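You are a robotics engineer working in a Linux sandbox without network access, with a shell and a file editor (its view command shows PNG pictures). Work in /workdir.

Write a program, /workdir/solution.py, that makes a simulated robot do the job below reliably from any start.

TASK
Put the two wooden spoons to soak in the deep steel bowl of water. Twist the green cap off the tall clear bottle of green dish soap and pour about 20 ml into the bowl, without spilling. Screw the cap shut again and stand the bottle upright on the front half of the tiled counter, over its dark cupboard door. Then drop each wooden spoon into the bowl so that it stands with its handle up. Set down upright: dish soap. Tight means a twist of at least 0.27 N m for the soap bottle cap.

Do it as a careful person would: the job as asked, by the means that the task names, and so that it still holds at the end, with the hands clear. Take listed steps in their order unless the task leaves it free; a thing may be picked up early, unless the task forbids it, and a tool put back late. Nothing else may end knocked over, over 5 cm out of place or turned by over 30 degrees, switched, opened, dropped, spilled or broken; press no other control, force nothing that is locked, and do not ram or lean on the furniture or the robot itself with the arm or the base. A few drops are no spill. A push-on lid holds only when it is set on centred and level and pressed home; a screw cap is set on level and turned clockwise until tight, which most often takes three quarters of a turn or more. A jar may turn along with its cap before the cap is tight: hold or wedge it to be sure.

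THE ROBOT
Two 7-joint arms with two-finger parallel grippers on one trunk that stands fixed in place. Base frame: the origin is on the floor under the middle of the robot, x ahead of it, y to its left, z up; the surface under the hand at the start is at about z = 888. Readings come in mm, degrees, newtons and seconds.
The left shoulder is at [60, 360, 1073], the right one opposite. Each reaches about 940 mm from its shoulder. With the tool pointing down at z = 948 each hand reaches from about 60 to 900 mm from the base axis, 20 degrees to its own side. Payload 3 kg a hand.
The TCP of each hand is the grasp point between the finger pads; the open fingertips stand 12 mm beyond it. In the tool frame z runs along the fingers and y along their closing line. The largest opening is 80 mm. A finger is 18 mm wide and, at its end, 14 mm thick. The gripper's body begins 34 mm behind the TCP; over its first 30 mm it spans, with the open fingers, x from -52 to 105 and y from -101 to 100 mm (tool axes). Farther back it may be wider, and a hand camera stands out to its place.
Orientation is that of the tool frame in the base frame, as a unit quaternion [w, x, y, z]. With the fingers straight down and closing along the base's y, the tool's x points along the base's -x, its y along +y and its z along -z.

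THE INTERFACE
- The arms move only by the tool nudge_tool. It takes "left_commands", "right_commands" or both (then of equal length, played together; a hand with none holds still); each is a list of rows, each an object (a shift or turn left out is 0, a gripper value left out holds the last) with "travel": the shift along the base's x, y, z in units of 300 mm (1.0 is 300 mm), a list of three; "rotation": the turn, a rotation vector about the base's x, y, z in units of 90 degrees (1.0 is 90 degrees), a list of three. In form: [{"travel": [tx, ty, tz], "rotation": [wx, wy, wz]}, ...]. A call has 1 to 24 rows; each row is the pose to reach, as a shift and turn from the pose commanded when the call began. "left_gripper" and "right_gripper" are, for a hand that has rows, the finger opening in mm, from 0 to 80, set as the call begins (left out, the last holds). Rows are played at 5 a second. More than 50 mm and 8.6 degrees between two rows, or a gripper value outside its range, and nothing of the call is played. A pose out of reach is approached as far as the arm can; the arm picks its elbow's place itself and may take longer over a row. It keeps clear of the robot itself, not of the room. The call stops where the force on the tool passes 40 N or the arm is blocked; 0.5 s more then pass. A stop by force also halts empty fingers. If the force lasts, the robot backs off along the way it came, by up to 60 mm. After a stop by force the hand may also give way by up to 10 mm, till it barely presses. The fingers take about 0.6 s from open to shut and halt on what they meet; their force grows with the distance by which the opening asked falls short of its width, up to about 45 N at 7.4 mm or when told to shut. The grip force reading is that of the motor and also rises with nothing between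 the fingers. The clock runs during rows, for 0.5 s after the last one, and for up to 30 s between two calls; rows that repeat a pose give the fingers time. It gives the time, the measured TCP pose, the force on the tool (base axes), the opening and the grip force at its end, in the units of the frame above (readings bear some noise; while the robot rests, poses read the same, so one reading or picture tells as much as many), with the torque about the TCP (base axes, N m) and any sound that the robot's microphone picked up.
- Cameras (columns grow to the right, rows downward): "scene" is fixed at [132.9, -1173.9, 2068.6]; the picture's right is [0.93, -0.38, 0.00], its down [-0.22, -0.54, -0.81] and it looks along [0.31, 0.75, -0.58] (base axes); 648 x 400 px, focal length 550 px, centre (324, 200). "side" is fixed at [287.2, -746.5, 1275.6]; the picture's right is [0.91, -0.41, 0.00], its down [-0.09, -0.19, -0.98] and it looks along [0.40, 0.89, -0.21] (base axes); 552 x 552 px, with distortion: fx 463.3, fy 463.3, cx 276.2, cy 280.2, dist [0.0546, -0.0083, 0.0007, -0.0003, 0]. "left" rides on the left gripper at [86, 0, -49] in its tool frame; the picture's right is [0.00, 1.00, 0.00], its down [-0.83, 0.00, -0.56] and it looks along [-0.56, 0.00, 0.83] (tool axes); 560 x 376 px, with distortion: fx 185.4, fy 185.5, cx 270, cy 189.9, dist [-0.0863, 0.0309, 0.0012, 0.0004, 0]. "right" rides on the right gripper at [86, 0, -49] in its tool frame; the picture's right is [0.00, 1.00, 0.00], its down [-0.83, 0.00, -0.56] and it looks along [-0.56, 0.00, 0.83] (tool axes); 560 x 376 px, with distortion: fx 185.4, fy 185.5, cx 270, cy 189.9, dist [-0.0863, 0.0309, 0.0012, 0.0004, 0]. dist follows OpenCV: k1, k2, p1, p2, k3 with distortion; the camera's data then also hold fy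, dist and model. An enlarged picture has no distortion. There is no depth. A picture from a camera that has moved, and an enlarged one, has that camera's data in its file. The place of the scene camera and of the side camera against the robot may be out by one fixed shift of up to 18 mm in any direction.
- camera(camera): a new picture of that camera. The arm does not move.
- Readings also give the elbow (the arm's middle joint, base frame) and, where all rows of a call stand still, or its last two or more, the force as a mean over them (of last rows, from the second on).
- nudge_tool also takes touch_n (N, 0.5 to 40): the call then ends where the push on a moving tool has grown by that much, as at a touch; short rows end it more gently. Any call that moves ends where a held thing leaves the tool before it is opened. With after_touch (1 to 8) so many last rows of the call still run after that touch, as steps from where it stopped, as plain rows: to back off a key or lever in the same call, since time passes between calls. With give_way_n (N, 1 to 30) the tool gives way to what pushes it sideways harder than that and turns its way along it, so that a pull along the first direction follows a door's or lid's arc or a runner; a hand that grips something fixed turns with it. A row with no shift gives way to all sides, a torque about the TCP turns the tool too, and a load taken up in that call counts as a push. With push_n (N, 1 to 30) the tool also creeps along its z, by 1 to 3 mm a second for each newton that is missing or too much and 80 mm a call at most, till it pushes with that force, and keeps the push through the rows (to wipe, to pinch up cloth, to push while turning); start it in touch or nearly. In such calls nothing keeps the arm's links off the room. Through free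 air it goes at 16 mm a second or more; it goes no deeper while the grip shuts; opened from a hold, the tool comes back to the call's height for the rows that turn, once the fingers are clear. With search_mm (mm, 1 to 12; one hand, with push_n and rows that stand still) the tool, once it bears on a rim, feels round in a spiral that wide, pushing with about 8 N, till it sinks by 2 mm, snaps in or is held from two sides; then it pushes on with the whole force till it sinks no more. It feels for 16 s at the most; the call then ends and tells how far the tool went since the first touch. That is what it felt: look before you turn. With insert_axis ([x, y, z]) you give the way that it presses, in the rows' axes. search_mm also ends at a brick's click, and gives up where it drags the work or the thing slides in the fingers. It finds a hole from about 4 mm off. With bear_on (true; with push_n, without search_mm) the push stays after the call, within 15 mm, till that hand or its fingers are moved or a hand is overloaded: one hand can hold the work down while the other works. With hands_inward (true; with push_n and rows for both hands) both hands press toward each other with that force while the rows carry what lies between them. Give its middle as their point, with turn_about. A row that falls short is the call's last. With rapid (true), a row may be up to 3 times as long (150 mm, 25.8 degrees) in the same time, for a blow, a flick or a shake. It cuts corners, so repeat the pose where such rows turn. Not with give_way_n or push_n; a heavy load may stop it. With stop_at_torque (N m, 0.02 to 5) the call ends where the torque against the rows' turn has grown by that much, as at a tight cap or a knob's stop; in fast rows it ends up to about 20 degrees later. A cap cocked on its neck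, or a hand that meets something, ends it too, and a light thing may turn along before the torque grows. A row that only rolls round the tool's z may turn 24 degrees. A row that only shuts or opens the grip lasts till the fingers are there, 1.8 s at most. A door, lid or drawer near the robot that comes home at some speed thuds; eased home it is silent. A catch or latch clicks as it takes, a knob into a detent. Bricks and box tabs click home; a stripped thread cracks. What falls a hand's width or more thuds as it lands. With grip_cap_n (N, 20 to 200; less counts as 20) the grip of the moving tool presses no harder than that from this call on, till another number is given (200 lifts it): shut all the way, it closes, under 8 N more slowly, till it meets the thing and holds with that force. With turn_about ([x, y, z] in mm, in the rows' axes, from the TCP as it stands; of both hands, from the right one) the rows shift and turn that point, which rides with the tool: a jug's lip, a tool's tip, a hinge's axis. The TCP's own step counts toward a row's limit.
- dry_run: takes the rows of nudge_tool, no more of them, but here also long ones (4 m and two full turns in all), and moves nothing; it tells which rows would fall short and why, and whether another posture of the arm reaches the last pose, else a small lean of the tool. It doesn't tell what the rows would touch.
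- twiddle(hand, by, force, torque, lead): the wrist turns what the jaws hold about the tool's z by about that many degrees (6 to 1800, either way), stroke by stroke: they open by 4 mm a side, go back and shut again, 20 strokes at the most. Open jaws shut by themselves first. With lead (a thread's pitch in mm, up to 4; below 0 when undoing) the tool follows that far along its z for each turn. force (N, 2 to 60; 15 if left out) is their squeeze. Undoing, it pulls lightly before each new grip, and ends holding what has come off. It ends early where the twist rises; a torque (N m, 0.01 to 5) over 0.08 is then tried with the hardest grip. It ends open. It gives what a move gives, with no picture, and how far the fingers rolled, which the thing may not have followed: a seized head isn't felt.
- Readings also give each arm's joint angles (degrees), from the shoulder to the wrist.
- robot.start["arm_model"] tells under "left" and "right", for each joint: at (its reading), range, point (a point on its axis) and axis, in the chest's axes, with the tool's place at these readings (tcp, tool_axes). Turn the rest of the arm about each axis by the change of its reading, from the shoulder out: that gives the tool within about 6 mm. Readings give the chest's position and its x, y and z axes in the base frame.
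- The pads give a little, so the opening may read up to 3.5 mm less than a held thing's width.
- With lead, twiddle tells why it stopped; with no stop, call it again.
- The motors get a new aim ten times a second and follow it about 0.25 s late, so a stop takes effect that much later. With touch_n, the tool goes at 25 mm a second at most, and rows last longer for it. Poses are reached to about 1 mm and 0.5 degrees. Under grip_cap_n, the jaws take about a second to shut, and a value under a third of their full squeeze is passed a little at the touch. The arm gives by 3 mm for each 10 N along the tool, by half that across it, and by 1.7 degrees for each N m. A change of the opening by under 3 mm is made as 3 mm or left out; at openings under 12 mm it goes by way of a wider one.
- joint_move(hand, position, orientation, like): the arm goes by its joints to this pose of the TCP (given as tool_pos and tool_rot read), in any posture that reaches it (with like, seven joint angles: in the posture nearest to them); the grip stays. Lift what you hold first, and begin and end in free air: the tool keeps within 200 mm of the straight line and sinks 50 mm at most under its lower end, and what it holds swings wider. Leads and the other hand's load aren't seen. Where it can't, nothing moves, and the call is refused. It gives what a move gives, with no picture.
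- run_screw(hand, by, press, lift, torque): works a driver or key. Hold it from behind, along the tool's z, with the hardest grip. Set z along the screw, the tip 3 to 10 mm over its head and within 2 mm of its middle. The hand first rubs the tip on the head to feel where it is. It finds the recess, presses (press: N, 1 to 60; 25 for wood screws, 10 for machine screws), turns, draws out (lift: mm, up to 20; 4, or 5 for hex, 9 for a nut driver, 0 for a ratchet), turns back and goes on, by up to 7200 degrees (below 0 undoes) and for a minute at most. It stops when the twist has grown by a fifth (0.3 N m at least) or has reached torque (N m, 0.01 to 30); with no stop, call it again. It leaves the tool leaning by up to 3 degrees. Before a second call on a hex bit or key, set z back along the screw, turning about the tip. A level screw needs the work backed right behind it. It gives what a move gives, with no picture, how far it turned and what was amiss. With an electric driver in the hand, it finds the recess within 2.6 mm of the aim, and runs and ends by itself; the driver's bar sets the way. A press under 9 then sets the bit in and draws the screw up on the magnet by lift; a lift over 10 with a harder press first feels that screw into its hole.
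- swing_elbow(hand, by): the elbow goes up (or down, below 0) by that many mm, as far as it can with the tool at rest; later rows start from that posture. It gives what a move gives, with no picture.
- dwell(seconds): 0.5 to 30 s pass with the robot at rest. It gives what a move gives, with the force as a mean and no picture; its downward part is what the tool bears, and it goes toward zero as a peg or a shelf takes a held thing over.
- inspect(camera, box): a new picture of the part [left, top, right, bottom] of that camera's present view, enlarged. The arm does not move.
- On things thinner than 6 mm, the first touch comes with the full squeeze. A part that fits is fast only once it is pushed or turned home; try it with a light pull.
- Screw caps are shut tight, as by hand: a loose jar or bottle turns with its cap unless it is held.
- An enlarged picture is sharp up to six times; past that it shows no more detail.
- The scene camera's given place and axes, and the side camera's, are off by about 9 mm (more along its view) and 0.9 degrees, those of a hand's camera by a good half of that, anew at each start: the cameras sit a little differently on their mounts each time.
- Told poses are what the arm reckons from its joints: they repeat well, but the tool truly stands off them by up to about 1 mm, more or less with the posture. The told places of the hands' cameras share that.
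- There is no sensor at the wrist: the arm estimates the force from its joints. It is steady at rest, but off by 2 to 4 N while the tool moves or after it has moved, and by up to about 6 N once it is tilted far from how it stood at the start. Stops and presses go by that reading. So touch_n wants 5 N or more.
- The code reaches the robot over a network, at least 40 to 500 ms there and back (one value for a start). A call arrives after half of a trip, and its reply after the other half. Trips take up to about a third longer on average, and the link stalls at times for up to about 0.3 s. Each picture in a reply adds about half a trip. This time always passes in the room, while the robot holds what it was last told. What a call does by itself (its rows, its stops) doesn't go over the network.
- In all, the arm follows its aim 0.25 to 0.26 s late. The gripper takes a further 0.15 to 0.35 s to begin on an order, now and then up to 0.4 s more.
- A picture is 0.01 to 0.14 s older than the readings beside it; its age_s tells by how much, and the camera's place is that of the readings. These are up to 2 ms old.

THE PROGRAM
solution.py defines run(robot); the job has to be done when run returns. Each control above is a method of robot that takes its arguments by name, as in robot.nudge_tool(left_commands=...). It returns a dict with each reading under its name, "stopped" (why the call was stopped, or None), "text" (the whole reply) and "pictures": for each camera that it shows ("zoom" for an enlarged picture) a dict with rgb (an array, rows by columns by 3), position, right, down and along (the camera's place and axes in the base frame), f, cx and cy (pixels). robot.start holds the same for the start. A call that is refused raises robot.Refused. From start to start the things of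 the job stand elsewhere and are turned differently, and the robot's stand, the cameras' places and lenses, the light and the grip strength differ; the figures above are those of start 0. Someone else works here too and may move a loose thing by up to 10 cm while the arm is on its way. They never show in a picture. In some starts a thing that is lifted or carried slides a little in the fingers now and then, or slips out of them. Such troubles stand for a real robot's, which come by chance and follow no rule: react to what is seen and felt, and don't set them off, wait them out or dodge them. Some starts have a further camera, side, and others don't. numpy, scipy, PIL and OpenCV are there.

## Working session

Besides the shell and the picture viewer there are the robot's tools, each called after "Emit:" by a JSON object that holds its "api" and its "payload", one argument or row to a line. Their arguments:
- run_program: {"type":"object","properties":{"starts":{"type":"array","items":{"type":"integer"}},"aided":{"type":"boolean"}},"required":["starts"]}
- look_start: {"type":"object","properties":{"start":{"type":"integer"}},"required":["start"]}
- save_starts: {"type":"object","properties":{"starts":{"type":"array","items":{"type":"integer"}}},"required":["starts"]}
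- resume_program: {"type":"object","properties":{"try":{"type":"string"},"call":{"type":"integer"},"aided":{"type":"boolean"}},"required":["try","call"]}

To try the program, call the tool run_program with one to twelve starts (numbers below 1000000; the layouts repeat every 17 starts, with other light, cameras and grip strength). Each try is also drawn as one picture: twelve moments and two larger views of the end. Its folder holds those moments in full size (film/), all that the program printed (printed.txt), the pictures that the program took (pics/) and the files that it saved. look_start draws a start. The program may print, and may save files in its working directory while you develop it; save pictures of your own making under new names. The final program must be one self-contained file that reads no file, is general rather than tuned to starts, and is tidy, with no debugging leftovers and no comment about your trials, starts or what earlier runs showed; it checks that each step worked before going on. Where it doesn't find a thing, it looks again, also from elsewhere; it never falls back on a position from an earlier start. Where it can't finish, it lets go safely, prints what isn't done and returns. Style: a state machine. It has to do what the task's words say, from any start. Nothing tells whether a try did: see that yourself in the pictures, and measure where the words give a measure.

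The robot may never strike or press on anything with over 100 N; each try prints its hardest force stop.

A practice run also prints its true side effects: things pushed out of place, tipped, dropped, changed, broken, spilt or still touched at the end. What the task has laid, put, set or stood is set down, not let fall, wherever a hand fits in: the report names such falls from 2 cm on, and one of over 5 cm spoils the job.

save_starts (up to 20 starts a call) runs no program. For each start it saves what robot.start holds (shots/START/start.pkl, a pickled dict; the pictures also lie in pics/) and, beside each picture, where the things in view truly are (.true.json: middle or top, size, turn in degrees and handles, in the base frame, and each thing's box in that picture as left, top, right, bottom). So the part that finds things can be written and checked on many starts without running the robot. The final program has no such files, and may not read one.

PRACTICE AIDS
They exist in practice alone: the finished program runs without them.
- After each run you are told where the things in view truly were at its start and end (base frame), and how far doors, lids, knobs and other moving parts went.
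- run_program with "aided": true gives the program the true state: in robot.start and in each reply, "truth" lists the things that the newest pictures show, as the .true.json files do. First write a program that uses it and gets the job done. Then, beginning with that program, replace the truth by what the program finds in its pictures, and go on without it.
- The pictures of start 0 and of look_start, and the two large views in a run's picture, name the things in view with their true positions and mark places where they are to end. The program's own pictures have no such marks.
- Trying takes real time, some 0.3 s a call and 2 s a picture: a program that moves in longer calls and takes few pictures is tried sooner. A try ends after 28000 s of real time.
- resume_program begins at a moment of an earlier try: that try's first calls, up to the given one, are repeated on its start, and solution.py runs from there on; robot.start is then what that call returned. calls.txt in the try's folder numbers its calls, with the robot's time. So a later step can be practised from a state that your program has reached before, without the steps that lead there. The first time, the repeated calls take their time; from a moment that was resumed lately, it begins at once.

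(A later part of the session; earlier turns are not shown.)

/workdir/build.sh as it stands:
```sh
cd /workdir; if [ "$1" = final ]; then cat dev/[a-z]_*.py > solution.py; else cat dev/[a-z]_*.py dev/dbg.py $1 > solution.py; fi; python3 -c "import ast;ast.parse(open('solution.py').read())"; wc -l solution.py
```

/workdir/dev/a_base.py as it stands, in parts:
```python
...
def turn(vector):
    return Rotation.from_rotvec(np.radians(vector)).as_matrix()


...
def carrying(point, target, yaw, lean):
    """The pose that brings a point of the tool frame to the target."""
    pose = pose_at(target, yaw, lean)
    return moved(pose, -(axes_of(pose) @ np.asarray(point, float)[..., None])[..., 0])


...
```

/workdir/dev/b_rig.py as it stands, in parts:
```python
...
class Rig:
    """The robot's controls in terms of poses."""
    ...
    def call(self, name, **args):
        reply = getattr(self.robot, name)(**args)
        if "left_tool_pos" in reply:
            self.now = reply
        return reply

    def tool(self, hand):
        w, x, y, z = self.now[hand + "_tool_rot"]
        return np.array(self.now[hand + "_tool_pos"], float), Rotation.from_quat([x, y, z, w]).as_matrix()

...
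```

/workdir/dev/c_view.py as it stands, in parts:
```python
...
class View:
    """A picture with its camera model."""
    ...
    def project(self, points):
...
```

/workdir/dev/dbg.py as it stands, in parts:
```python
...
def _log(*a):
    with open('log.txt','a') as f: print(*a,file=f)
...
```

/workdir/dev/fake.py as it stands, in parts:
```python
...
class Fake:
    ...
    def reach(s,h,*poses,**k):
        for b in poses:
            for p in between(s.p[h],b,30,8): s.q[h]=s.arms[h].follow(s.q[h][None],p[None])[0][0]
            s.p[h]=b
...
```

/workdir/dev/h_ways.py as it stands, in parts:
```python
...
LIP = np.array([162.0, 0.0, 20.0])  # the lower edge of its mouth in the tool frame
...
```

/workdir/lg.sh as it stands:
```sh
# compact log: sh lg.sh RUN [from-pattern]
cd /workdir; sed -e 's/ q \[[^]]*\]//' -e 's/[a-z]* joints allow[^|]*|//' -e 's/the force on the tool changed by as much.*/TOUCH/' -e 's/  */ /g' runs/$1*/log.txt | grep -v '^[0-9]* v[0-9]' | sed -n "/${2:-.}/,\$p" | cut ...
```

```bash
cd /workdir; cat dev/d_room.py dev/e_spoons.py dev/f_things.py
```

```text
# ---------------------------------------------------------------- the counter

# The counter's frame has its origin on the tiles, mid-way over the cupboard door, x toward the wall.
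TOP = 888.0
TILES = ((-148.0, 415.0), (-645.0, 180.0))
SINK = ((-43.0, 301.0), (-553.0, -172.0))


def inside(x, y, rectangle, margin=0.0):
    (x0, x1), (y0, y1) = rectangle
    return (x > x0 + margin) & (x < x1 - margin) & (y > y0 + margin) & (y < y1 - margin)


class Counter:
    def __init__(self, x, y, yaw):
        self.origin, self.yaw, self.axes = np.array([x, y, TOP]), float(yaw), turn([0, 0, yaw])

    def place(self, x, y, height=0.0):
        return self.origin + vector(x, y, height) @ self.axes.T

    def local(self, points):
        return (np.asarray(points, float) - self.origin) @ self.axes


def warmth(view):
    """High on the beige tiles, low on steel, wall and floor."""
    rgb = cv2.GaussianBlur(view.rgb.astype(np.float32), (0, 0), 1.0)
    return rgb[..., 0] - rgb[..., 2]


def find_counter(view):
    """Match the pattern of tiles round the sink. Returns the counter and the match, 0 to 1."""
    cell, window, field = 4.0, ((-136.0, 400.0), (-700.0, -60.0)), ((0.0, 1400.0), (-900.0, 600.0))
    wx, wy = grid(window, cell)
    pattern = (inside(wx, wy, TILES) & ~inside(wx, wy, SINK)).astype(np.float32)
    warm, (x, y), best = warmth(view), grid(field, cell), (-1.0,)
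    for yaw in range(-24, 25, 3):
        frame = Counter(0, 0, yaw)
        flat, seen = view.sample(frame.place(x, y), warm)
        match = cv2.matchTemplate(np.where(seen, flat, np.float32(10)), pattern, cv2.TM_CCOEFF_NORMED)
        i, j = np.unravel_index(np.argmax(match), match.shape)
        best = max(best, (match[i, j], *frame.place(x[i, j] - window[0][0], y[i, j] - window[1][0])[:2], yaw))

    def mismatch(pose):
        flat, seen = view.sample(Counter(*pose).place(wx, wy), warm)
        return -np.corrcoef(np.where(seen, flat, 10).ravel(), pattern.ravel())[0, 1]

    fit = polish(mismatch, best[1:], [4, 4, 1])
    return Counter(*fit.x), -fit.fun


def tile_colour(view, counter):
    x, y = grid(TILES, 8.0)
    colour, seen = view.sample(counter.place(x, y), view.colours() + view.tiles)
    return np.median(colour[seen & ~inside(x, y, SINK, -10) & (y < 60) & (x < 300)], 0)


# ---------------------------------------------------------------- finding the spoons

SPOON, HEAD, HEAD_WIDTH, HANDLE = 299.0, 78.0, 48.0, 12.0    # length, head's length, widths
AREA = ((-200.0, 440.0), (-680.0, 215.0))


class Spoon:
    """A spoon by the tip of its head and the direction from its handle to that tip."""

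    def __init__(self, tip, way, match=1.0):
        self.tip, self.way, self.match = tip, way, match

    def at(self, distance):
        return self.tip - np.multiply.outer(distance, self.way)


def wood_map(views, counter, cell):
    """How much deeper in colour than the tiles round it each place of the counter is, 0 to 1."""
    def blur(image, width):
        small = cv2.resize(image.astype(np.float32), None, fx=0.25, fy=0.25, interpolation=cv2.INTER_AREA)
        return cv2.resize(cv2.GaussianBlur(small, (0, 0), width / cell / 4), image.shape[::-1])

    x, y = grid(AREA, cell)
    points, total, weights = counter.place(x, y, 7.0), 0.0, 1e-6
    for view in views:
        colour, seen = view.sample(points, view.colours())
        red, green, blue = np.moveaxis(colour, -1, 0)
        depth = red - blue
        plain = seen & (depth > -0.13) & (depth < 0.4) & (red > -0.8) & (abs(red - green - 0.4 * depth) < 0.07)
        plain &= ~ndimage.binary_dilation((depth > 0.4) & ~inside(x, y, SINK), iterations=int(5 / cell))
        ground = 0.0
        for _ in range(4):
            ground = blur(plain * np.clip(depth, ground - 0.05, ground + 0.04), 25) / (blur(plain, 25) + 0.02)
        reach = np.linalg.norm(points - view.eye, axis=-1)
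        weight = plain * (view.lens[0, 0] * (view.eye[2] - TOP) / reach ** 2) ** 2
        total, weights = total + weight * np.clip((depth - ground) / 0.12, 0, 1), weights + weight
    return (total / weights * inside(x, y, TILES, -15)).astype(np.float32)


def spoon_patterns(back, across):
    """Weights for head and handle at places behind and beside the tip: positive on, negative round them."""
    def body(margin):
        head = np.hypot((back - HEAD / 2) / (HEAD / 2 + margin), across / (HEAD_WIDTH / 2 + margin)) < 1
        return head | ((back > HEAD / 2) & (back < SPOON + margin) & (abs(across) < HANDLE / 2 + margin))

    on, beside = body(0), body(13) & ~body(2)
    return np.array([(on & part) / (on & part).sum() - (beside & part) / (beside & part).sum()
                     for part in (back < HEAD, back >= HEAD)], np.float32)


def find_spoons(views, counter, count):
    """Up to count spoons that lie on the counter, the clearest first."""
    fine, coarse, pad = 1.25, 2.5, 68
    wood, corner = wood_map(views, counter, fine), np.array(AREA)[:, 0]
    back, across = grid(((-15, SPOON + 15), (-40, 40.1)), fine)
    patterns = spoon_patterns(back, across)
    used = patterns.any(0)
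    back, across, patterns = back[used], across[used], patterns[:, used]
    dx, dy = grid([(-pad * coarse, pad * coarse + 1)] * 2, coarse)

    def cells(x, y, yaw):
        offsets = np.outer(SPOON / 2 - back, heading(yaw)) + np.outer(across, heading(yaw + 90))
        return ((offsets[:, :2] + [x, y] - corner) / fine).T

    def matches(pose):
        return patterns @ ndimage.map_coordinates(wood, cells(*pose), order=1)

    spoons = []
    for _ in range(count):
        small, best = np.pad(cv2.GaussianBlur(wood, (0, 0), 1.0)[::2, ::2], pad), (-1.0,)
        for yaw in range(0, 360, 3):
            c, s, _ = heading(yaw)
            head, handle = (cv2.matchTemplate(small, pattern, cv2.TM_CCORR)
                            for pattern in spoon_patterns(SPOON / 2 - dx * c - dy * s, dy * c - dx * s))
            match = np.maximum(head, 0) * np.maximum(handle, 0)
            index = np.unravel_index(np.argmax(match), match.shape)
            best = max(best, (match[index], *(corner + np.array(index) * coarse), yaw))
        pose = polish(lambda pose: -matches(pose).sum(), best[1:], [3, 3, 1.5]).x
        if matches(pose).min() < 0.33:
            break
        way = heading(pose[2] + counter.yaw)
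        spoons.append(Spoon(counter.place(*pose[:2], HANDLE / 2) + way * SPOON / 2, way, matches(pose).min()))
        taken = np.zeros(wood.shape, np.uint8)
        taken[tuple(np.clip(cells(*pose).T[patterns.max(0) > 0].round(), 0, np.array(wood.shape) - 1).astype(int).T)] = 1
        wood = wood * (cv2.dilate(taken, np.ones((9, 9))) == 0)
    return spoons


def find_handle(view, counter, spoon):
    """Fit the end of a spoon's handle in a close picture. Returns the spoon, shifted to suit, and the match."""
    cell, corner = 1.25, np.array(AREA)[:, 0]
    wood = wood_map([view], counter, cell)
    back, across = grid(((SPOON - 100, SPOON + 40), (-20, 20.1)), cell)
    on = (back < SPOON) & (abs(across) < HANDLE / 2)
    beside = (back < SPOON) & (abs(across) > HANDLE / 2 + 2)
    beyond = (back > SPOON + 2) & (abs(across) < HANDLE / 2)
    pattern, side = on / on.sum() - 0.7 * beside / beside.sum() - 0.3 * beyond / beyond.sum(), np.cross(UP, spoon.way)
    points = spoon.at(back) + across[..., None] * side
    best = (-np.inf,)
    for along, aside in zip(*choices(np.arange(-30, 31, 2), np.arange(-12, 13, 1))):
        shift = along * spoon.way + aside * side
        cells = (counter.local(points + shift)[..., :2] - corner) / cell
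        best = max(best, ((pattern * ndimage.map_coordinates(wood, np.moveaxis(cells, -1, 0), order=1)).sum(), *shift))
    return Spoon(spoon.tip + best[1:], spoon.way), best[0]


# ---------------------------------------------------------------- finding the bottle and the bowl

CAP_RADIUS, CAP_LOW, CAP_HIGH = 15.2, 252.5, 267.5    # heights are over the bottle's foot
OVAL = 0.61                                           # the bottle's depth to its width
INSIDE = ([1.2, 10.0, 50.0, 100.0], [32.0, 39.5, 40.0, 31.0])    # heights, and half the inner width there
LABEL = ([-25, -12, 0, 20, 40, 60], [-23.2, -20.2, -19.0, -20.6, -22.8, -24.5])    # its x and z in the tool frame
RIM_RADIUS, BOWL_DEPTH = 97.7, 146.0
RING = heading(np.arange(0, 360, 5))


def greenness(view):
    """Above 0 where a picture is greener than the tiles and not blue, grey or white."""
    red, green, blue = np.moveaxis(view.colours(), -1, 0)
    return green - red - 0.43 * np.maximum(blue - red, -0.1) - np.maximum(blue - red - 0.45, 0)


def best_place(centre, reach, cell, score):
    """The place in a level square round centre that scores highest, and its score."""
    x, y = grid([(-reach, reach + cell / 2)] * 2, cell)
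    places = centre + vector(x, y, 0).reshape(-1, 1, 3)
    scores = score(places)
    return places[np.argmax(scores), 0], float(scores.max())


def find_foot(views, centre, reach):
    """Where all the views see green soap just over the counter."""
    images = [np.clip(greenness(view) / 0.1, -1, 1.5) for view in views]
    disc = np.concatenate([RING[::9] * 7, RING[::6] * 17]) + 8 * UP

    def score(places):
        samples = [view.sample(places + disc, image) for view, image in zip(views, images)]
        return np.prod([np.maximum((green * seen).mean(1), 0) for green, seen in samples], 0) ** (1 / len(views))

    foot, match = best_place(at_height(centre, TOP), reach, 4.0, score)
    return foot if match > 0.4 else None


def find_cap(view, foot, reach):
    """Fit the cap's outline. Returns the point under it at the height of foot, and the match."""
    image = np.clip(greenness(view) / 0.12, 0, 1)
    away = (RING @ (foot - view.eye) > 0)[:, None]
    edge = RING * CAP_RADIUS + UP * np.where(away, CAP_HIGH, CAP_LOW)
    match = 0.0
    for reach, cell, gap in ((reach, 2.0, 3.0), (4.0, 0.25, 0.8)):
        def score(places):
            (inner, seen), (outer, _) = (view.sample(places + edge + RING * side, image) for side in (-gap, gap))
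            return ((inner - outer) * seen).mean(1)

        foot, match = best_place(foot, reach, cell, score)
    return foot, match


def find_front(view, foot, yaw):
    """Which end of the bottle's width the cap's flap points to: yaw or its opposite. The label is on the other."""
    far = yaw if heading(yaw) @ (foot - view.eye) > 0 else yaw + 180
    x, y = grid(((21, 26), (-3, 3.1)), 1.0)
    green = view.sample(foot + vector(x, y, CAP_HIGH + 5) @ turn([0, 0, far]).T, greenness(view))[0]
    return far if (green > 0.06).mean() > 0.4 else far + 180


def oval(yaw):
    return (RING * [1, OVAL, 1]) @ turn([0, 0, yaw]).T


def find_yaw(view, foot):
    """The direction of the bottle's width, by the outline of its soap seen from above."""
    image = np.clip(greenness(view) / 0.07, 0, 1)
    matches = []
    for yaw in range(0, 180, 2):
        ring = oval(yaw)
        heights = np.where(ring @ (foot - view.eye) > 0, 16, 4)[:, None] * UP

        def score(places):
            inner, outer = (view.sample(places + ring * size + heights, image)[0] for size in (35, 43))
            return (inner - outer).mean(1)

        matches.append(best_place(foot, 9.0, 1.5, score)[1])
    weights = np.maximum(matches - 0.9 * np.max(matches), 0) + 1e-9
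    return azimuth_of(weights @ heading(np.arange(0, 360, 4))) / 2, max(matches)


class Bowl:
    def __init__(self, centre, tilt):
        self.centre, self.axes = centre, turn([*tilt, 0])
        self.bottom = centre - BOWL_DEPTH * self.axes[:, 2]

    def rim(self, radius=RIM_RADIUS):
        return self.centre + radius * RING @ self.axes.T


def find_bowl(view, counter):
    """Fit a circle to the bowl's rim, a thin bright line in the sink."""
    middle = counter.place(*np.mean(SINK, 1), 22)
    pixel = norm(view.eye - middle) / view.lens[0, 0]
    size = int(9 / pixel) | 1
    ridge = cv2.morphologyEx(view.colours()[..., 1], cv2.MORPH_TOPHAT, np.ones((size, size)))
    ridge = cv2.GaussianBlur(np.minimum(ridge / 0.4, 1), (0, 0), 1.5 / pixel)

    def score(rims):
        return view.sample(rims, ridge)[0].mean(1)

    best = (0.0,)
    for height in (-10, 0, 10):
        for tilt in ((0, 0), (8, 0), (-8, 0), (0, 8), (0, -8)):
            ring = Bowl(np.zeros(3), tilt).rim()
            centre, match = best_place(middle + height * UP, 70, 3.0, lambda places: score(places + ring))
            best = max(best, (match, *centre, *tilt))
    fit = polish(lambda values: -score(Bowl(values[:3], values[3:]).rim()[None])[0], best[1:], 2)
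    return Bowl(fit.x[:3], fit.x[3:]), -fit.fun


def soap_volume(level):
    heights = np.linspace(INSIDE[0][0], level, 100)
    return float(np.mean(np.pi * OVAL * np.interp(heights, *INSIDE) ** 2) * (level - heights[0]) / 1000)


def find_soap(view, foot, azimuth):
    """Fit the outline of the soap in the standing bottle. Returns its volume and the misfit."""
    green = cv2.GaussianBlur(greenness(view), (0, 0), 1.0)
    green -= np.median(green)
    labels, count = ndimage.label(ndimage.binary_opening(green > 0.07, iterations=3))
    if not count:
        return None, np.inf
    soap = labels == 1 + np.argmax(np.bincount(labels.ravel())[1:])
    ways = RING[:, :2].T
    seen = (np.argwhere(soap)[:, ::-1] @ ways).max(0)
    pixel = norm(view.eye - foot) / view.lens[0, 0]

    def misfit(values):
        level, ahead, up, size, twist = values
        ring = oval(azimuth + twist)
        shape = np.concatenate([ring * np.interp(z, *INSIDE) + z * UP for z in (INSIDE[0][0], min(level, 10), level)])
        outline = view.project(foot + size * shape + ahead * heading(azimuth) + up * UP)
        return np.r_[((outline @ ways).max(0) - seen) * pixel, 0.1 * twist]

    fit = optimize.least_squares(misfit, [15, 0, 0, 1, 0], loss="soft_l1", f_scale=0.3)
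    return soap_volume(fit.x[0]), float(abs(fit.fun).mean())


class Label:
    """Follows the bottle's slips in the fingers by the print on its label, which faces the hand's camera.

    The slide is in the tool's axes; the pivot is the angle by which the bottle tips further than the hand.
    """

    def __init__(self, view, tool):
        self.slide, self.pivot = np.zeros(3), 0.0
        read = self.reader(view, tool)
        self.coarse, self.fine = (read(self.points(cell)) for cell in (0.8, 0.4))

    @staticmethod
    def points(cell, margin=0.0):
        x, y = grid(((-24 - margin, 57 + margin), (-9 - margin / 4, 9 + margin / 4)), cell)
        return vector(x, y, np.interp(x, *LABEL) + y * y / 26)

    @staticmethod
    def reader(view, tool):
        image = view.colours()[..., 0]

        def read(points):
            flat = cv2.GaussianBlur(view.sample(tool[0] + points @ tool[1].T, image)[0], (0, 0), 1.0)
            flat -= cv2.GaussianBlur(flat, (0, 0), 2.0)
            return flat / np.sqrt(cv2.GaussianBlur(flat * flat, (0, 0), 6.0) + 1e-5)

        return read

    def follow(self, view, tool):
        """Update slide and pivot from a new picture. Returns whether the label was found."""
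        read, points, wide = self.reader(view, tool), self.points(0.4), self.points(0.8, 6.4)

        def mismatch(values):
            return -np.corrcoef(read(points @ turn([0, -values[3], 0]).T + values[:3]).ravel(), self.fine.ravel())[0, 1]

        def guesses(pivots, depths):
            for pivot, depth in zip(*choices(self.pivot + pivots, depths)):
                axes = turn([0, -pivot, 0])
                match = cv2.matchTemplate(read(wide @ axes.T + self.slide + depth * UP), self.coarse, cv2.TM_CCOEFF_NORMED)
                i, j = np.unravel_index(np.argmax(match), match.shape)
                yield match[i, j], *(self.slide + axes @ [0.8 * i - 6.4, 0.8 * j - 1.6, 0] + depth * UP), pivot

        fit = polish(mismatch, [*self.slide, self.pivot], 0.3)
        if -fit.fun < 0.45 or abs(fit.x[3] - self.pivot) > 0.35 or norm(fit.x[:3] - self.slide) > 1.1:
            found = sorted(guesses(np.arange(-9, 9.1, 0.6), np.arange(-4, 6.1, 0.4)))
            fit = min((polish(mismatch, guess[1:], 0.3) for guess in found[-4:]), key=lambda fit: fit.fun)
        self.match = -fit.fun
        if -fit.fun > 0.35:
            self.slide, self.pivot = fit.x[:3], fit.x[3]
        return -fit.fun > 0.35
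```

```bash
cd /workdir; cat dev/g_plan.py dev/h_ways.py dev/i_ways.py; cat dev/load.py dev/fake.py dev/t5.py
```

```text
# ---------------------------------------------------------------- arm model and way finding

# Balls (x, y, z, radius) in the tool frame that cover fingers, gripper body, camera and wrist housing.
HAND_BALLS = np.array([(0, y, z, 28) for y in (-75, -38, 0, 38, 75) for z in (-61, -85)]
                      + [(0, -25, -16, 16), (0, 25, -16, 16), (*CAMERA_AT, 22), (50, 0, -72, 14),
                         (0, 0, -135, 50), (-62, 0, -125, 28), (0, 0, -195, 55), (0, 0, -230, 50)], float)
NO_LOAD = np.zeros((0, 4))
ARM_RADII = np.array([58, 52, 42, 45, 62, 66, 66, 65], float)

# Fixed things and the things that stand in the corner, in the counter's frame, as upright prisms:
# x from, x to, y from, y to, height from, height to, and the radius by which the outline is grown.
WORKTOP = np.array([(-180, 500, -1500, 1500, -900, 0, 0)], float)
FURNITURE = np.array([
    (415, 900, -1500, 1500, 0, 1500, 0),      # the wall
    (115, 500, 180, 1500, 0, 1500, 0),        # the side panel
    (40, 500, 200, 1500, 400, 1500, 0),       # the shelf with the oven
    (-60, 500, 230, 1500, 0, 190, 0),         # things on the next counter
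    (250, 500, -1500, -650, 0, 280, 0),       # the back of the next sink
    (185, 270, -362, -362, 0, 90, 15),        # the spout
    (249, 249, -414, -310, 0, 86, 28),        # the taps
    (180, 235, 118, 118, 0, 242, 45),         # the bottles in the corner
    (267, 322, 14, 14, 0, 186, 28),
    (332, 400, 78, 160, 0, 290, 32),
], float)


class Arm:
    """Kinematics of one arm for many postures at once."""

    def __init__(self, start, hand):
        model, chest, chest_axes = start["arm_model"][hand], start["chest position"], np.array(start["chest axes"])
        self.side = 1 if hand == "left" else -1
        self.zero, self.range = np.array(model["at"]), np.array(model["range"])
        self.pivots = chest + np.array([*model["point"], model["tcp"]]) @ chest_axes
        self.spins = np.array(model["axis"]) @ chest_axes
        self.spins /= norm(self.spins)[:, None]
        self.cross = np.cross(np.eye(3), self.spins[:, None])
        self.tool = Rotation.from_matrix((np.array(model["tool_axes"]) @ chest_axes).T).as_matrix()

    def forward(self, joints):
        """The joints' points with the TCP last, the joints' axes, and the tool's axes."""
        angles = np.radians(joints - self.zero)[..., None, None]
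        turns = np.eye(3) + np.sin(angles) * self.cross + (1 - np.cos(angles)) * (self.cross @ self.cross)
        points, spins, axes = [np.tile(self.pivots[0], (len(joints), 1))], [], np.eye(3)
        for i in range(7):
            axes = axes @ turns[:, i]
            spins.append(axes @ self.spins[i])
            points.append(points[-1] + axes @ (self.pivots[i + 1] - self.pivots[i]))
        return np.stack(points, 1), np.stack(spins, 1), axes @ self.tool

    def follow(self, joints, poses):
        """The nearest postures that reach the poses, and how far they miss them."""
        goal = axes_of(poses)
        for step in range(4):
            points, spins, axes = self.forward(joints)
            miss = np.c_[(poses[:, :3] - points[:, 7]) / 300, np.cross(axes, goal, axis=1).sum(2) / 2]
            if step == 3:
                return joints, norm(miss) * 300
            jacobian = np.concatenate([np.cross(spins, points[:, 7:] - points[:, :7]) / 300, spins], 2)
            square = jacobian.transpose(0, 2, 1) @ jacobian + 2e-3 * np.eye(6)
            joints = joints + np.degrees(jacobian @ np.linalg.solve(square, miss[..., None]))[..., 0]

    def slack(self, joints):
        """How many degrees the posture keeps from the joints' limits and from a stretched elbow."""
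        limits = np.minimum(joints - self.range[:, 0], self.range[:, 1] - joints).min(-1)
        return np.minimum(limits, joints[..., 3] - 30)

    def balls(self, joints, load=NO_LOAD):
        """Centres and radii of balls that cover the arm, the hand and its load."""
        points, spins, axes = self.forward(joints)
        elbow, wrist, aside = points[:, 3], points[:, 4], self.side * spins[:, 5]
        forearm = wrist - elbow
        arm = np.stack([wrist, wrist - 75 * aside, elbow + 0.75 * forearm - 70 * aside,
                        elbow + 0.55 * forearm - 40 * aside, elbow + 0.35 * forearm,
                        elbow - 45 * spins[:, 3], elbow + 45 * spins[:, 3], (points[:, 1] + points[:, 2]) / 2], 1)
        held = np.concatenate([np.broadcast_to(part, (len(joints), *part.shape[-2:])) for part in (HAND_BALLS, load)], 1)
        centres = points[:, 7:] + held[..., :3] @ axes.transpose(0, 2, 1)
        return np.concatenate([arm, centres], 1), np.c_[np.tile(ARM_RADII, (len(joints), 1)), held[..., 3]]


def prism_distance(points, prisms):
    """From each point to the nearest prism; below 0 inside one."""
    points, prisms = points.astype(np.float32)[..., None], prisms.astype(np.float32).T
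    x, y, z = (np.maximum(prisms[2 * i] - points[..., i, :], points[..., i, :] - prisms[2 * i + 1]) for i in range(3))
    flat = np.hypot(np.maximum(x, 0), np.maximum(y, 0)) + np.minimum(np.maximum(x, y), 0) - prisms[6]
    return (np.hypot(np.maximum(flat, 0), np.maximum(z, 0)) + np.minimum(np.maximum(flat, z), 0)).min(-1)


class Ways:
    """Candidate ways of one hand, followed side by side; those that fail drop out as they go.

    A way's merit is 1 with ample room and joint range all along it, and 0 at the least that will do.
    """

    def __init__(self, planner, hand, pose, joints):
        self.planner, self.hand, self.arm = planner, hand, planner.arms[hand]
        self.notes = {"pose": pose[None], "joints": joints[None], "merit": np.ones(1)}

    def __getitem__(self, name):
        return self.notes[name]

    def __len__(self):
        return len(self["merit"])

    def note(self, **values):
        self.notes.update({name: np.array(value) for name, value in values.items()})

    def keep(self, which):
        self.notes = {name: values[which] for name, values in self.notes.items()}

    def branch(self, **options):
        """Split each way into one for every combination of the options."""
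        which, *values = choices(np.arange(len(self)), *options.values())
        self.keep(which)
        self.note(**dict(zip(options, values)))

    def turn_to(self, yaw):
        """Split each way into the turns left and right to a yaw (noted as "yaw")."""
        self.note(yaw=self["pose"][:, 3] + (yaw - self["pose"][:, 3]) % 360)
        self.branch(round_about=(0, -360))
        self.note(yaw=self["yaw"] + self["round_about"])
        self.keep(abs(self["yaw"] - self["pose"][:, 3]) < 300)

    def go(self, name, poses, load=None, ignore=()):
        """Extend each way in a straight line to its pose, which is noted under name."""
        self.note(**{name: np.broadcast_to(poses, (len(self), 5)), "origin": self["pose"]})
        if not len(self):
            return
        count = len(between(self["pose"], self[name], 35.0, 12.0))
        for share in np.arange(1, count + 1) / count:
            pose = self["origin"] + share * (self[name] - self["origin"])
            joints, miss = self.arm.follow(self["joints"], pose)
            room = self.planner.room(self.hand, joints, NO_LOAD if load is None else self[load], ignore)
            merit = np.min([self["merit"], (room - 6) / 30, (self.arm.slack(joints) - 8) / 20, 2 - miss], 0)
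            self.note(pose=pose, joints=joints, merit=merit)
            self.keep(merit > 0)
            if not len(self):
                return

    def rank(self, bonus, count):
        """Keep the count best ways, the best first."""
        self.keep(np.argsort(-(self["merit"] + bonus), kind="stable")[:count])

    def best_of_each(self, name):
        """Of ranked ways that share a value of this note, keep the best one."""
        self.keep(np.sort(np.unique(self[name], return_index=True)[1]))

    def first(self):
        return {name: values[0] for name, values in self.notes.items()}


class Planner:
    """What stands where, and how much room a posture leaves."""

    def __init__(self, rig, start, counter):
        self.rig, self.counter = rig, counter
        self.arms = {hand: Arm(start, hand) for hand in HANDS}
        self.things = {"furniture": FURNITURE}

    def put(self, name, *columns):
        """Note a thing as upright cylinders, each (point on its top, length, radius)."""
        tops = [(*self.counter.local(top), length, radius) for top, length, radius in columns]
        self.things[name] = np.reshape([(x, x, y, y, h - length, h, radius) for x, y, h, length, radius in tops], (-1, 7))

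    def ways(self, hand):
        return Ways(self, hand, self.rig.pose(hand), self.rig.joints(hand))

    def room(self, hand, joints, load, ignore):
        centres, radii = self.arms[hand].balls(joints, load)
        local, own = self.counter.local(centres), len(ARM_RADII) + len(HAND_BALLS)
        rooms = [3 * (prism_distance(local[:, :own], WORKTOP) - radii[:, :own])]    # its height is sure: less room will do
        for part, skipped in ((slice(own), ignore), (slice(own, None), (*ignore, "bowl", "flat spoons"))):
            prisms = np.concatenate([prisms for name, prisms in self.things.items() if name not in skipped])
            rooms.append(prism_distance(local[:, part], prisms) - radii[:, part])
        if "other hand" not in ignore:
            other = HANDS[hand == "left"]
            others, sizes = (values[0] for values in self.arms[other].balls(self.rig.joints(other)[None]))
            rooms.append((spatial.distance.cdist(centres.reshape(-1, 3), others) - sizes).min(1).reshape(radii.shape) - radii)
        return np.concatenate(rooms, 1).min(1)


# ---------------------------------------------------------------- the ways that the job needs

WAIST, SHORT = 100.0, 8.0           # the bottle is held this high, the TCP this far short of its axis
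LIP = np.array([162.0, 0.0, 20.0])  # the lower edge of its mouth in the tool frame
BOTTLE_BALLS = np.array([(x, 0, SHORT, r) for x, r in ((-65, 42), (0, 34), (60, 37), (110, 30), (150, 15))], float)
CAP_GRIP = 262.0
HOVER = 110.0                       # a spoon is looked at from this far over its grip


def route(ways, target, **options):
    """Extend the ways to a pose, straight or by way of higher ground nearer the robot."""
    ways.note(target=np.broadcast_to(target, (len(ways), 5)))
    ways.turn_to(ways["target"][:, 3])
    ways.branch(level=(0, 1130, 1240, 1340), nearer=(0, 150))
    ways.note(target=pose_at(ways["target"][:, :3], ways["yaw"], ways["target"][:, 4]))
    for name, end in (("up", "pose"), ("over", "target")):
        via = ways[end].copy()
        via[:, 0] -= ways["nearer"] * (name == "over")
        via[:, 2] = np.maximum(via[:, 2], ways["level"])
        ways.go(name, via, **options)
    ways.go("end", ways["target"], **options)
    ways.rank(-ways["level"] / 8000 - ways["nearer"] / 1000, len(ways))


def carry_ways(planner, foot, place, twist):
    """The left hand, from over the bottle, takes it by the cap to a place and turns it by twist."""
    ways = planner.ways("left")
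    ways.branch(share=(0, 0.5, 1))
    yaw = ways["pose"][:, 3] - ways["share"] * twist
    ways.note(first=yaw, last=yaw + twist)
    for name, point, height, yaw in (("hover", foot, 75, "first"), ("grip", foot, 0, "first"),
                                     ("put", place, 0, "last"), ("off", place, 75, "last")):
        ways.go(name, pose_at(point + (CAP_GRIP + height) * UP, ways[yaw]), ignore=("bottle",))
    ways.rank(-ways["share"] / 10, 1)
    return ways


def hold_ways(ways, foot, azimuth):
    """The right hand comes level to the bottle's waist."""
    ways.note(foot=foot, azimuth=azimuth)
    ways.turn_to(ways["azimuth"] - 180)
    for name, back, height, lean in (("high", 230, 230, -50), ("before", 85, WAIST, -90), ("hold", SHORT, WAIST, -90)):
        point = ways["foot"] - back * heading(ways["azimuth"]) + height * UP
        ways.go(name, pose_at(point, ways["yaw"], lean), ignore=("bottle", "other hand"))


def pour_pose(lip, yaw, tilt):
    return carrying(LIP, lip, yaw, tilt - 90)


def pour_ways(ways, bowl, ignore=()):
    """The held bottle goes up, over to the bowl, and tips about its lip."""
    ways.branch(aim=np.arange(80, 125, 10))
    ways.note(load=np.tile(BOTTLE_BALLS, (len(ways), 1, 1)),
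              yaw=ways["pose"][:, 3] + wrap(ways["aim"] - 180 - ways["pose"][:, 3]),
              lip=bowl.centre - 15 * heading(ways["aim"]) + [-15, 0, 60])
    options = {"load": "load", "ignore": ("bottle", *ignore)}
    ways.go("lifted", moved(ways["pose"], 50 * UP), **options)
    for name, shift, tilt in (("away", (-60, 140, 250), 20), ("near", (-20, 30, 150), 55),
                              ("ready", (0, 0, 40), 80), ("level", (0, 0, 0), 92), ("tipped", (0, 0, 0), 112)):
        ways.go(name, pour_pose(ways["lip"] + shift, ways["yaw"], tilt), **options)


def gauge_poses(foot, azimuth):
    """Poses from which the left camera sees the soap's level, the best first."""
    rise, aside, distance, aim = choices((30, 38, 46), (10, 25, 40), (300, 250), (0, 6))
    yaw = azimuth - 90 - aside
    eye = foot + distance[:, None] * (np.sin(np.radians(rise))[:, None] * UP - np.cos(np.radians(rise))[:, None] * heading(yaw))
    return carrying(CAMERA_AT, eye + 10 * UP, yaw, 56 - rise - aim)


def gauge_ways(planner, foot, azimuth, ignore=()):
    """The left hand goes from over the bottle to where it can read the level."""
    ways, poses = planner.ways("left"), gauge_poses(foot, azimuth)
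    ways.go("above", pose_at(foot + (CAP_GRIP + 60) * UP, ways["pose"][0, 3]), ignore=ignore)
    ways.branch(index=np.arange(len(poses)))
    ways.turn_to(poses[ways["index"], 3])
    ways.note(gauge=pose_at(poses[ways["index"], :3], ways["yaw"], poses[ways["index"], 4]))
    ways.go("aside", pose_at(at_height(ways["gauge"], foot[2] + CAP_GRIP + 40), ways["yaw"]), ignore=ignore)
    ways.go("gauge", ways["gauge"], ignore=ignore)
    ways.rank(-ways["index"] / 30, 1)
    return ways


def free_places(counter, spoons):
    """Places over the cupboard door that are clear of the spoons, and how well each keeps out of the arms' way."""
    x, y = choices(np.arange(-70, 71, 20), np.arange(-50, 91, 20))
    places, clear = counter.place(x, y), np.ones(len(x), bool)
    for spoon in spoons:
        clear &= spatial.distance.cdist(places, spoon.at(np.linspace(0, SPOON, 30))).min(1) > 70
    return places[clear], (y - 0.5 * x)[clear] / 200


def plan_work(planner, bowl, spoons):
    """Choose where and how turned the bottle stands while it is open. Returns its foot and azimuth."""
    ways, (places, worth) = planner.ways("right"), free_places(planner.counter, spoons)
    ways.branch(index=np.arange(len(places)), azimuth=np.arange(50, 95, 10))
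    hold_ways(ways, places[ways["index"]], ways["azimuth"])
    ways.rank(0.5 * worth[ways["index"]], 120)
    pour_ways(ways, bowl, ("other hand",))
    ways.rank(0.5 * worth[ways["index"]], len(ways))
    best = (-np.inf, None, None)
    ways.best_of_each("index")
    for i in range(min(len(ways), 30)):
        gauge = gauge_ways(planner, ways["foot"][i], ways["azimuth"][i], ("other hand", "bottle"))
        if len(gauge):
            merit = min(ways["merit"][i], gauge["merit"][0]) + 0.5 * worth[ways["index"][i]] - gauge["index"][0] / 30
            if merit > best[0]:
                best = (merit, ways["foot"][i], ways["azimuth"][i])
        if best[0] > ways["merit"][i] + 0.5 * worth[ways["index"][i]] - 0.1:
            break
    if best[1] is None:
        raise Trouble("there is no place where both hands can work on the bottle")
    return best[1:]


def spoon_balls(tip, way):
    """Balls that cover a spoon, from its tip and direction."""
    distances, radii = np.array([22.0, 55, 100, 140, 180, 220, 260, 292]), [24, 24, 8, 8, 8, 8, 8, 8]
    centres = tip[..., None, :] - distances[:, None] * way[..., None, :]
    return vector(*np.moveaxis(centres, -1, 0), radii)


def spoon_pose(ways, tip, way):
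    """The poses in which the spoon, held as noted in the ways, has this tip and direction."""
    yaw = azimuth_of(way) + 90 * (1 - ways["flip"])
    pitch = np.degrees(np.arcsin(way[..., 2] / norm(way)))
    return carrying(ways["tip"], tip, yaw, ways["flip"] * (ways["rake"] + pitch))


def grip_ways(ways, spoon, backs, rakes):
    """The hand takes a spoon by the handle: back from the tip, raked toward the head, its camera to either end."""
    ways.branch(back=backs, flip=(1, -1), rake=rakes)
    ways.keep((SPOON - ways["back"]) * np.sin(np.radians(ways["rake"])) < 33)
    cos, sin, flip = np.cos(np.radians(ways["rake"])), np.sin(np.radians(ways["rake"])), ways["flip"]
    way = vector(-flip * cos, 0, sin)
    over = 1.5 + 12 * cos + 9 * abs(sin) - HANDLE / 2    # from the handle's axis up to the TCP, the fingertips just clear
    tip = over[:, None] * vector(flip * sin, 0, cos) + ways["back"][:, None] * way
    ways.note(tip=tip, load=spoon_balls(tip, way), kind=np.arange(len(ways)))
    route(ways, moved(spoon_pose(ways, spoon.tip, spoon.way), HOVER * UP))
    ways.best_of_each("kind")
    ways.go("grip", moved(ways["pose"], -HOVER * UP), ignore=("flat spoons",))


def soak_ways(ways, bowl):
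    """The held spoon goes up and head first into the bowl, to lean on its rim."""
    ways.go("lifted", moved(ways["pose"], 60 * UP), ignore=("flat spoons",))
    ways.go("raised", moved(ways["pose"], 190 * UP), load="load")
    ways.branch(side=np.arange(0, 360, 15))
    out = heading(ways["side"]) @ bowl.axes.T
    tip, rim = bowl.bottom - 35 * out + 7 * UP, bowl.centre + (RIM_RADIUS - 16) * out
    ways.note(soak=spoon_pose(ways, tip, tip - rim))
    ways.turn_to(ways["soak"][:, 3])
    ways.note(soak=pose_at(ways["soak"][:, :3], ways["yaw"], ways["soak"][:, 4]))
    ways.go("above", moved(ways["soak"], (BOWL_DEPTH + 55) * UP), load="load")
    ways.go("soak", ways["soak"], load="load")
    ways.go("clear", moved(ways["soak"], -70 * axes_of(ways["soak"])[..., 2]))
import sys; sys.path.insert(0,'.'); sys.path.insert(0,'dev')
import glob as _g
for _f in sorted(_g.glob('dev/[a-z]_*.py')): exec(compile(open(_f).read(),_f,'exec'))
NOHOOK=1; exec(open('dev/dbg.py').read())
from truth import things
from mont import mont
def L(d,n): return pickle.load(open(f'runs/{d}/{n}.pkl','rb'))
def poseof(r,h):
    b=Rig.__new__(Rig); b.now=r; return b.tool(h)
_m={}
def mountof(d,h):
    import os
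    f=f'runs/{d}/{h}_mount.pkl'
    if not os.path.exists(f):
        (a,r),(o,_)=L(d,h+'_f0'),L(d,h+'_f80'); pickle.dump(find_mount(View(a),View(o),poseof(r,h))[0],open(f,'wb'))
    return pickle.load(open(f,'rb'))
def LV(d,n,h):
    p,r=L(d,n); f,r2=L(d,h+'_full'); t=tile_colour(View(f,poseof(r2,h)[1]@mountof(d,h)),counterof(d)); return View(p,poseof(r,h)[1]@mountof(d,h),t)
def counterof(d):
    o,yaw=L(d,'counter'); return Counter(o[0],o[1],yaw)
def u8(a,k,o=128): return np.clip(o+a*k,0,255).astype(np.uint8)[::-1,::-1].copy()
def RV(f):
    d,p,r=pickle.load(open(f,'rb')); v=View.__new__(View); v.__dict__=d; v.pose=p; v.now=r; return v
exec(open('dev/load.py').read())
class Fake:
    def __init__(s,st):
        s.arms={h:Arm(st,h) for h in HANDS}; s.q={h:np.array(st[h+'_joint angles']) for h in HANDS}
        r=Rig.__new__(Rig); r.now=st; r.yaw=dict.fromkeys(HANDS,0.); s.p={h:r.pose(h) for h in HANDS}
    def pose(s,h): return s.p[h]
    def joints(s,h): return s.q[h]
    def reach(s,h,*poses,**k):
        for b in poses:
            for p in between(s.p[h],b,30,8): s.q[h]=s.arms[h].follow(s.q[h][None],p[None])[0][0]
            s.p[h]=b
def scene(n):
    st=pickle.load(open(f'shots/{n}/start.pkl','rb')); A=things(n); T={t['name']:t for t in A}; G=np.array(T['tiled counter'].get('centre',T['tiled counter'].get('top')))
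    C=Counter(G[0],G[1],0); rig=Fake(st); P=Planner(rig,st,C); bowl=Bowl(C.place(106,-379,23),(8.3,-1))
    spoons=[Spoon(at_height(np.array(t['centre']),894)+heading(t['yaw'])*149.5,heading(t['yaw'])) for t in A if t['name']=='wooden spoon']
    P.put('bowl',(bowl.centre+15*UP,100,103))
    rig.reach('right',pose_at(C.place(-60,-400,345))); rig.reach('left',pose_at(C.place(-60,-90,350)))
    return C,rig,P,bowl,spoons,at_height(np.array(T['dish soap bottle']['centre']),TOP)
def why(P,h,q,load=NO_LOAD):
    c,r=P.arms[h].balls(q[None],load); l=P.counter.local(c)[0]; out=[]
    for n,pr in [*P.things.items(),('top',WORKTOP)]:
        for k,p in enumerate(pr):
            d=prism_distance(l,p[None])-r[0]; out.append((round(float(d.min())),n,k,int(d.argmin())))
    return sorted(out)[:3],'slack %.0f'%P.arms[h].slack(q)
exec(open('dev/fake.py').read())
for n in map(int,sys.argv[1:]) if len(sys.argv)>1 else range(17):
    C,rig,P,bowl,spoons,B=scene(n); foot=C.place(-10,90)
    P.put("bottle", (foot + 215 * UP, 215, 40), (foot + 280 * UP, 70, 22))
    for sp in spoons:
        line=f'{n} G{C.origin[:2]} sp{C.local(sp.at(149.5))[:2]} az {azimuth_of(sp.way):.0f}'
        for h in HANDS:
            o=HANDS[h=='left']; keep=dict(rig.p),dict(rig.q)
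            rig.reach(o,pose_at([min(330,C.origin[0]-130), 400 if o == "left" else -450, 1300]))
            t=time.time(); w=P.ways(h); grip_ways(w,sp,(225,250,275),(-15,0,12,24,36)); ng=len(w); mg=w['merit'].max() if ng else 0
            if ng: soak_ways(w,bowl)
            line+=f' | {h[0]} grips {ng} {mg:.2f} soak {len(w)}'
            if len(w):
                w.rank(0,1); line+=f" m{w['merit'][0]:.2f} d{w['back'][0]} f{w['flip'][0]} r{w['rake'][0]} s{w['side'][0]}"
            line+=' %.0fs'%(time.time()-t); rig.p,rig.q=keep
        print(line,flush=True)
```

```bash
cd /workdir; ls runs; sh lg.sh 017 "===== pour" 170 | head -70; ls /tmp/*.py; cat /tmp/x*.py 2>/dev/null | head -60
```

```text
002_start0
003_start0
004_start0
005_start0
006_start0
007_start0
008_start0
009_start0
010_start1
010_start2
010_start3
010_start4
010_start5
010_start6
011_start1
012_start1
013_start1
014_start1
015_start1
016_start1
017_start1
018_start1
===== pour 56
57 t106 nudge r [ 726.5 -173.5 1058.5 -70.1 -50. ] F [-0.9 1. -1.4] w 38.5 
58 t108 nudge r [ 753.9 -247.9 1043.7 -70. -35.1] F [-0.3 0.7 -0.6] w 38.5 
 truth [('bottle', [744.0, -220.0, 1052.0], 110.0, 51), (' spoon', [544.0, -145.0, 896.0], 74.0, 0), (' spoon', [789.0, 136.0, 896.0], -171.0, 0), ('le cap', [486.0, 437.
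 label ([-3. -0.1 2.2], -3.46, 0.73) 4.1s
60 t112 nudge r [ 753.8 -247.9 1048.2 -70.1 -31.5] F [-0.1 0.2 -2. ] w 38.5 
 truth [('bottle', [744.0, -219.0, 1055.0], 110.0, 55), (' spoon', [544.0, -145.0, 896.0], 74.0, 0), (' spoon', [789.0, 136.0, 896.0], -171.0, 0), ('le cap', [486.0, 437.
 label ([-2.9 0.1 2.2], -3.52, 0.72) 0.3s
62 t115 nudge r [ 779.2 -290.4 999. -69.5 5.5] F [-1. 0.5 -2.1] w 38.5 
 truth [('bottle', [769.0, -264.0, 986.0], -76.0, 92), (' spoon', [544.0, -145.0, 896.0], 74.0, 0), (' spoon', [789.0, 136.0, 896.0], -171.0, 0), ('le cap', [486.0, 437.0
 label ([-3.4 -0.5 3.2], -3.38, 0.57) 2.4s
64 t118 nudge r [ 776.7 -287.5 1016.6 -70.2 11.9] F [0.3 1.1 0.5] w 38.5 
 truth [('bottle', [768.0, -262.0, 1001.0], -67.0, 98), (' spoon', [544.0, -145.0, 896.0], 74.0, 0), (' spoon', [789.0, 136.0, 896.0], -171.0, 0), ('le cap', [486.0, 437.
 label ([-3.5 -0.3 2.7], -3.41, 0.57) 2.9s
66 t123 nudge r [ 776.5 -283. 1029.8 -70.3 16.9] F [-0.3 0.2 -1.8] w 38.5 
 truth [('bottle', [767.0, -259.0, 1012.0], -71.0, 103), (' spoon', [544.0, -145.0, 896.0], 74.0, 0), (' spoon', [789.0, 136.0, 896.0], -171.0, 0), ('le cap', [486.0, 437
 label ([-2.5 -0.6 2.5], -3.54, 0.54) 0.4s
PRINT tilt 103.46 103.34 spent 4.20
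68 t130 dwell r {'seconds': 5.799999999999997} [ 776.5 -283.1 1029.7 -70.3 16.8] F [-0.5 0. -1.7] w 38.5 
69 t134 nudge r [ 669.7 42.6 1067.6 -78. -72.3] F [-2.5 0.9 -0.9] w 38.5 
70 t137 nudge r [ 620. 336.6 1041.3 -98.7 -86.1] F [-2.2 2.7 -0.2] w 38.5 
71 t138 nudge r [ 620.7 336.1 1008.2 -98.1 -86.5] F [-1.6 1.2 0.2] w 38.5 
 truth [('bottle', [622.0, 348.0, 1037.0], 82.0, 0), (' spoon', [544.0, -145.0, 896.0], 74.0, 0), (' spoon', [789.0, 136.0, 896.0], -171.0, 0), ('le cap', [486.0, 437.0, 
 label ([-2.9 -0.1 2.2], -3.38, 0.85) 0.2s
73 t141 nudge r {'touch_n': 6} [620.9 336.4 990.5 -98. -86.5] F [-2.8 2.6 1.8] w 38.5 
 truth [('bottle', [622.0, 348.0, 1019.0], 82.0, 0), (' spoon', [544.0, -145.0, 896.0], 74.0, 0), (' spoon', [789.0, 136.0, 896.0], -171.0, 0), ('le cap', [486.0, 437.0, 
 label ([-2.5 -0.3 1.8], -3.52, 0.85) 0.2s
75 t142 nudge r {'right_gripper': 50.0} [620.8 336.4 990.5 -98.5 -86.4] F [-2.3 2.5 2.2] w 50.3 
76 t144 nudge r [620.4 338.4 988.1 -98.2 -90.2] F [-1.6 3.2 1.1] w 50.3 
77 t145 nudge r {'right_gripper': 0.0} [620.4 338.4 988.1 -98.2 -90.2] F [-1.4 2.8 1.3] w 38.5 
 truth [('bottle', [622.0, 348.0, 1019.0], 81.0, 0), (' spoon', [544.0, -145.0, 896.0], 74.0, 0), (' spoon', [789.0, 136.0, 896.0], -171.0, 0), ('le cap', [486.0, 437.0, 
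 label ([ 0.1 -0.3 0.1], 0.12, 0.95) 0.1s
 truth [('bottle', [622.0, 348.0, 1019.0], 81.0, 0), (' spoon', [544.0, -145.0, 896.0], 74.0, 0), (' spoon', [789.0, 136.0, 896.0], -171.0, 0), ('le cap', [486.0, 437.0, 
 find_soap (59.34, 0.41) 0.1s
PRINT poured 60.32 60.32 59.34 wanted 17.00
===== pour 79
80 t150 nudge r [ 725.7 -173.1 1057.1 -69.9 -50.3] F [-1.3 0.9 -1.3] w 39.6 
81 t152 nudge r [ 755. -249.1 1045.1 -70. -34.9] F [ 0.4 -0.1 -1.8] w 39.6 
 truth [('bottle', [748.0, -230.0, 1046.0], 110.0, 55), (' spoon', [544.0, -145.0, 896.0], 74.0, 0), (' spoon', [789.0, 136.0, 896.0], -171.0, 0), ('le cap', [486.0, 437.
 label ([ 0.1 -0.3 0.1], 0.12, 0.25) 2.2s
/tmp/a.py
/tmp/x.py
def run(robot):
    rig=Rig(robot); rig.yaw={'left':-33,'right':-70}
    p,ax=rig.tool('right'); lip=p+ax@(turn([0,3.5,0])@LIP+[-3,0,2.3])
    v=View(rig.call('camera',camera='scene')['pictures']['scene']); c=v.project(lip-[0,20,25]); box=[int(c[0]-45),int(c[1]-28),int(c[0]+45),int(c[1]+28)]
    for i in range(9):
        r=rig.call('inspect',camera='scene',box=box); _log(i,r.get('clock'),rig.now['clock']); rig.wait(2)
```

```bash
cd /workdir; cat > /tmp/x.py <<'E'
def run(robot):
    rig=Rig(robot); rig.yaw={'left':-33,'right':-70}
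    p,ax=rig.tool('right'); L=turn([0,3.5,0])@LIP+[-3,0,2.3]; lip=p+ax@L
    v=View(rig.call('camera',camera='scene')['pictures']['scene']); c=v.project(lip-[0,20,25]); box=[int(c[0]-45),int(c[1]-28),int(c[0]+45),int(c[1]+28)]
    pose=rig.pose('right')
    for i in range(6):
        rig.reach('right',carrying(L,lip,pose[3],pose[4]+i),swing=3)
        for k in range(2):
            r=rig.call('dwell',seconds=3.0); _log('   F',i,k,r['right_ft_force'],r['right_wrist_torque'])
            r=rig.call('inspect',camera='scene',box=box)
    _log(rig.call('dwell',seconds=3.0)['text'])
E
sh build.sh /tmp/x.py
```

```text
1389 solution.py
```

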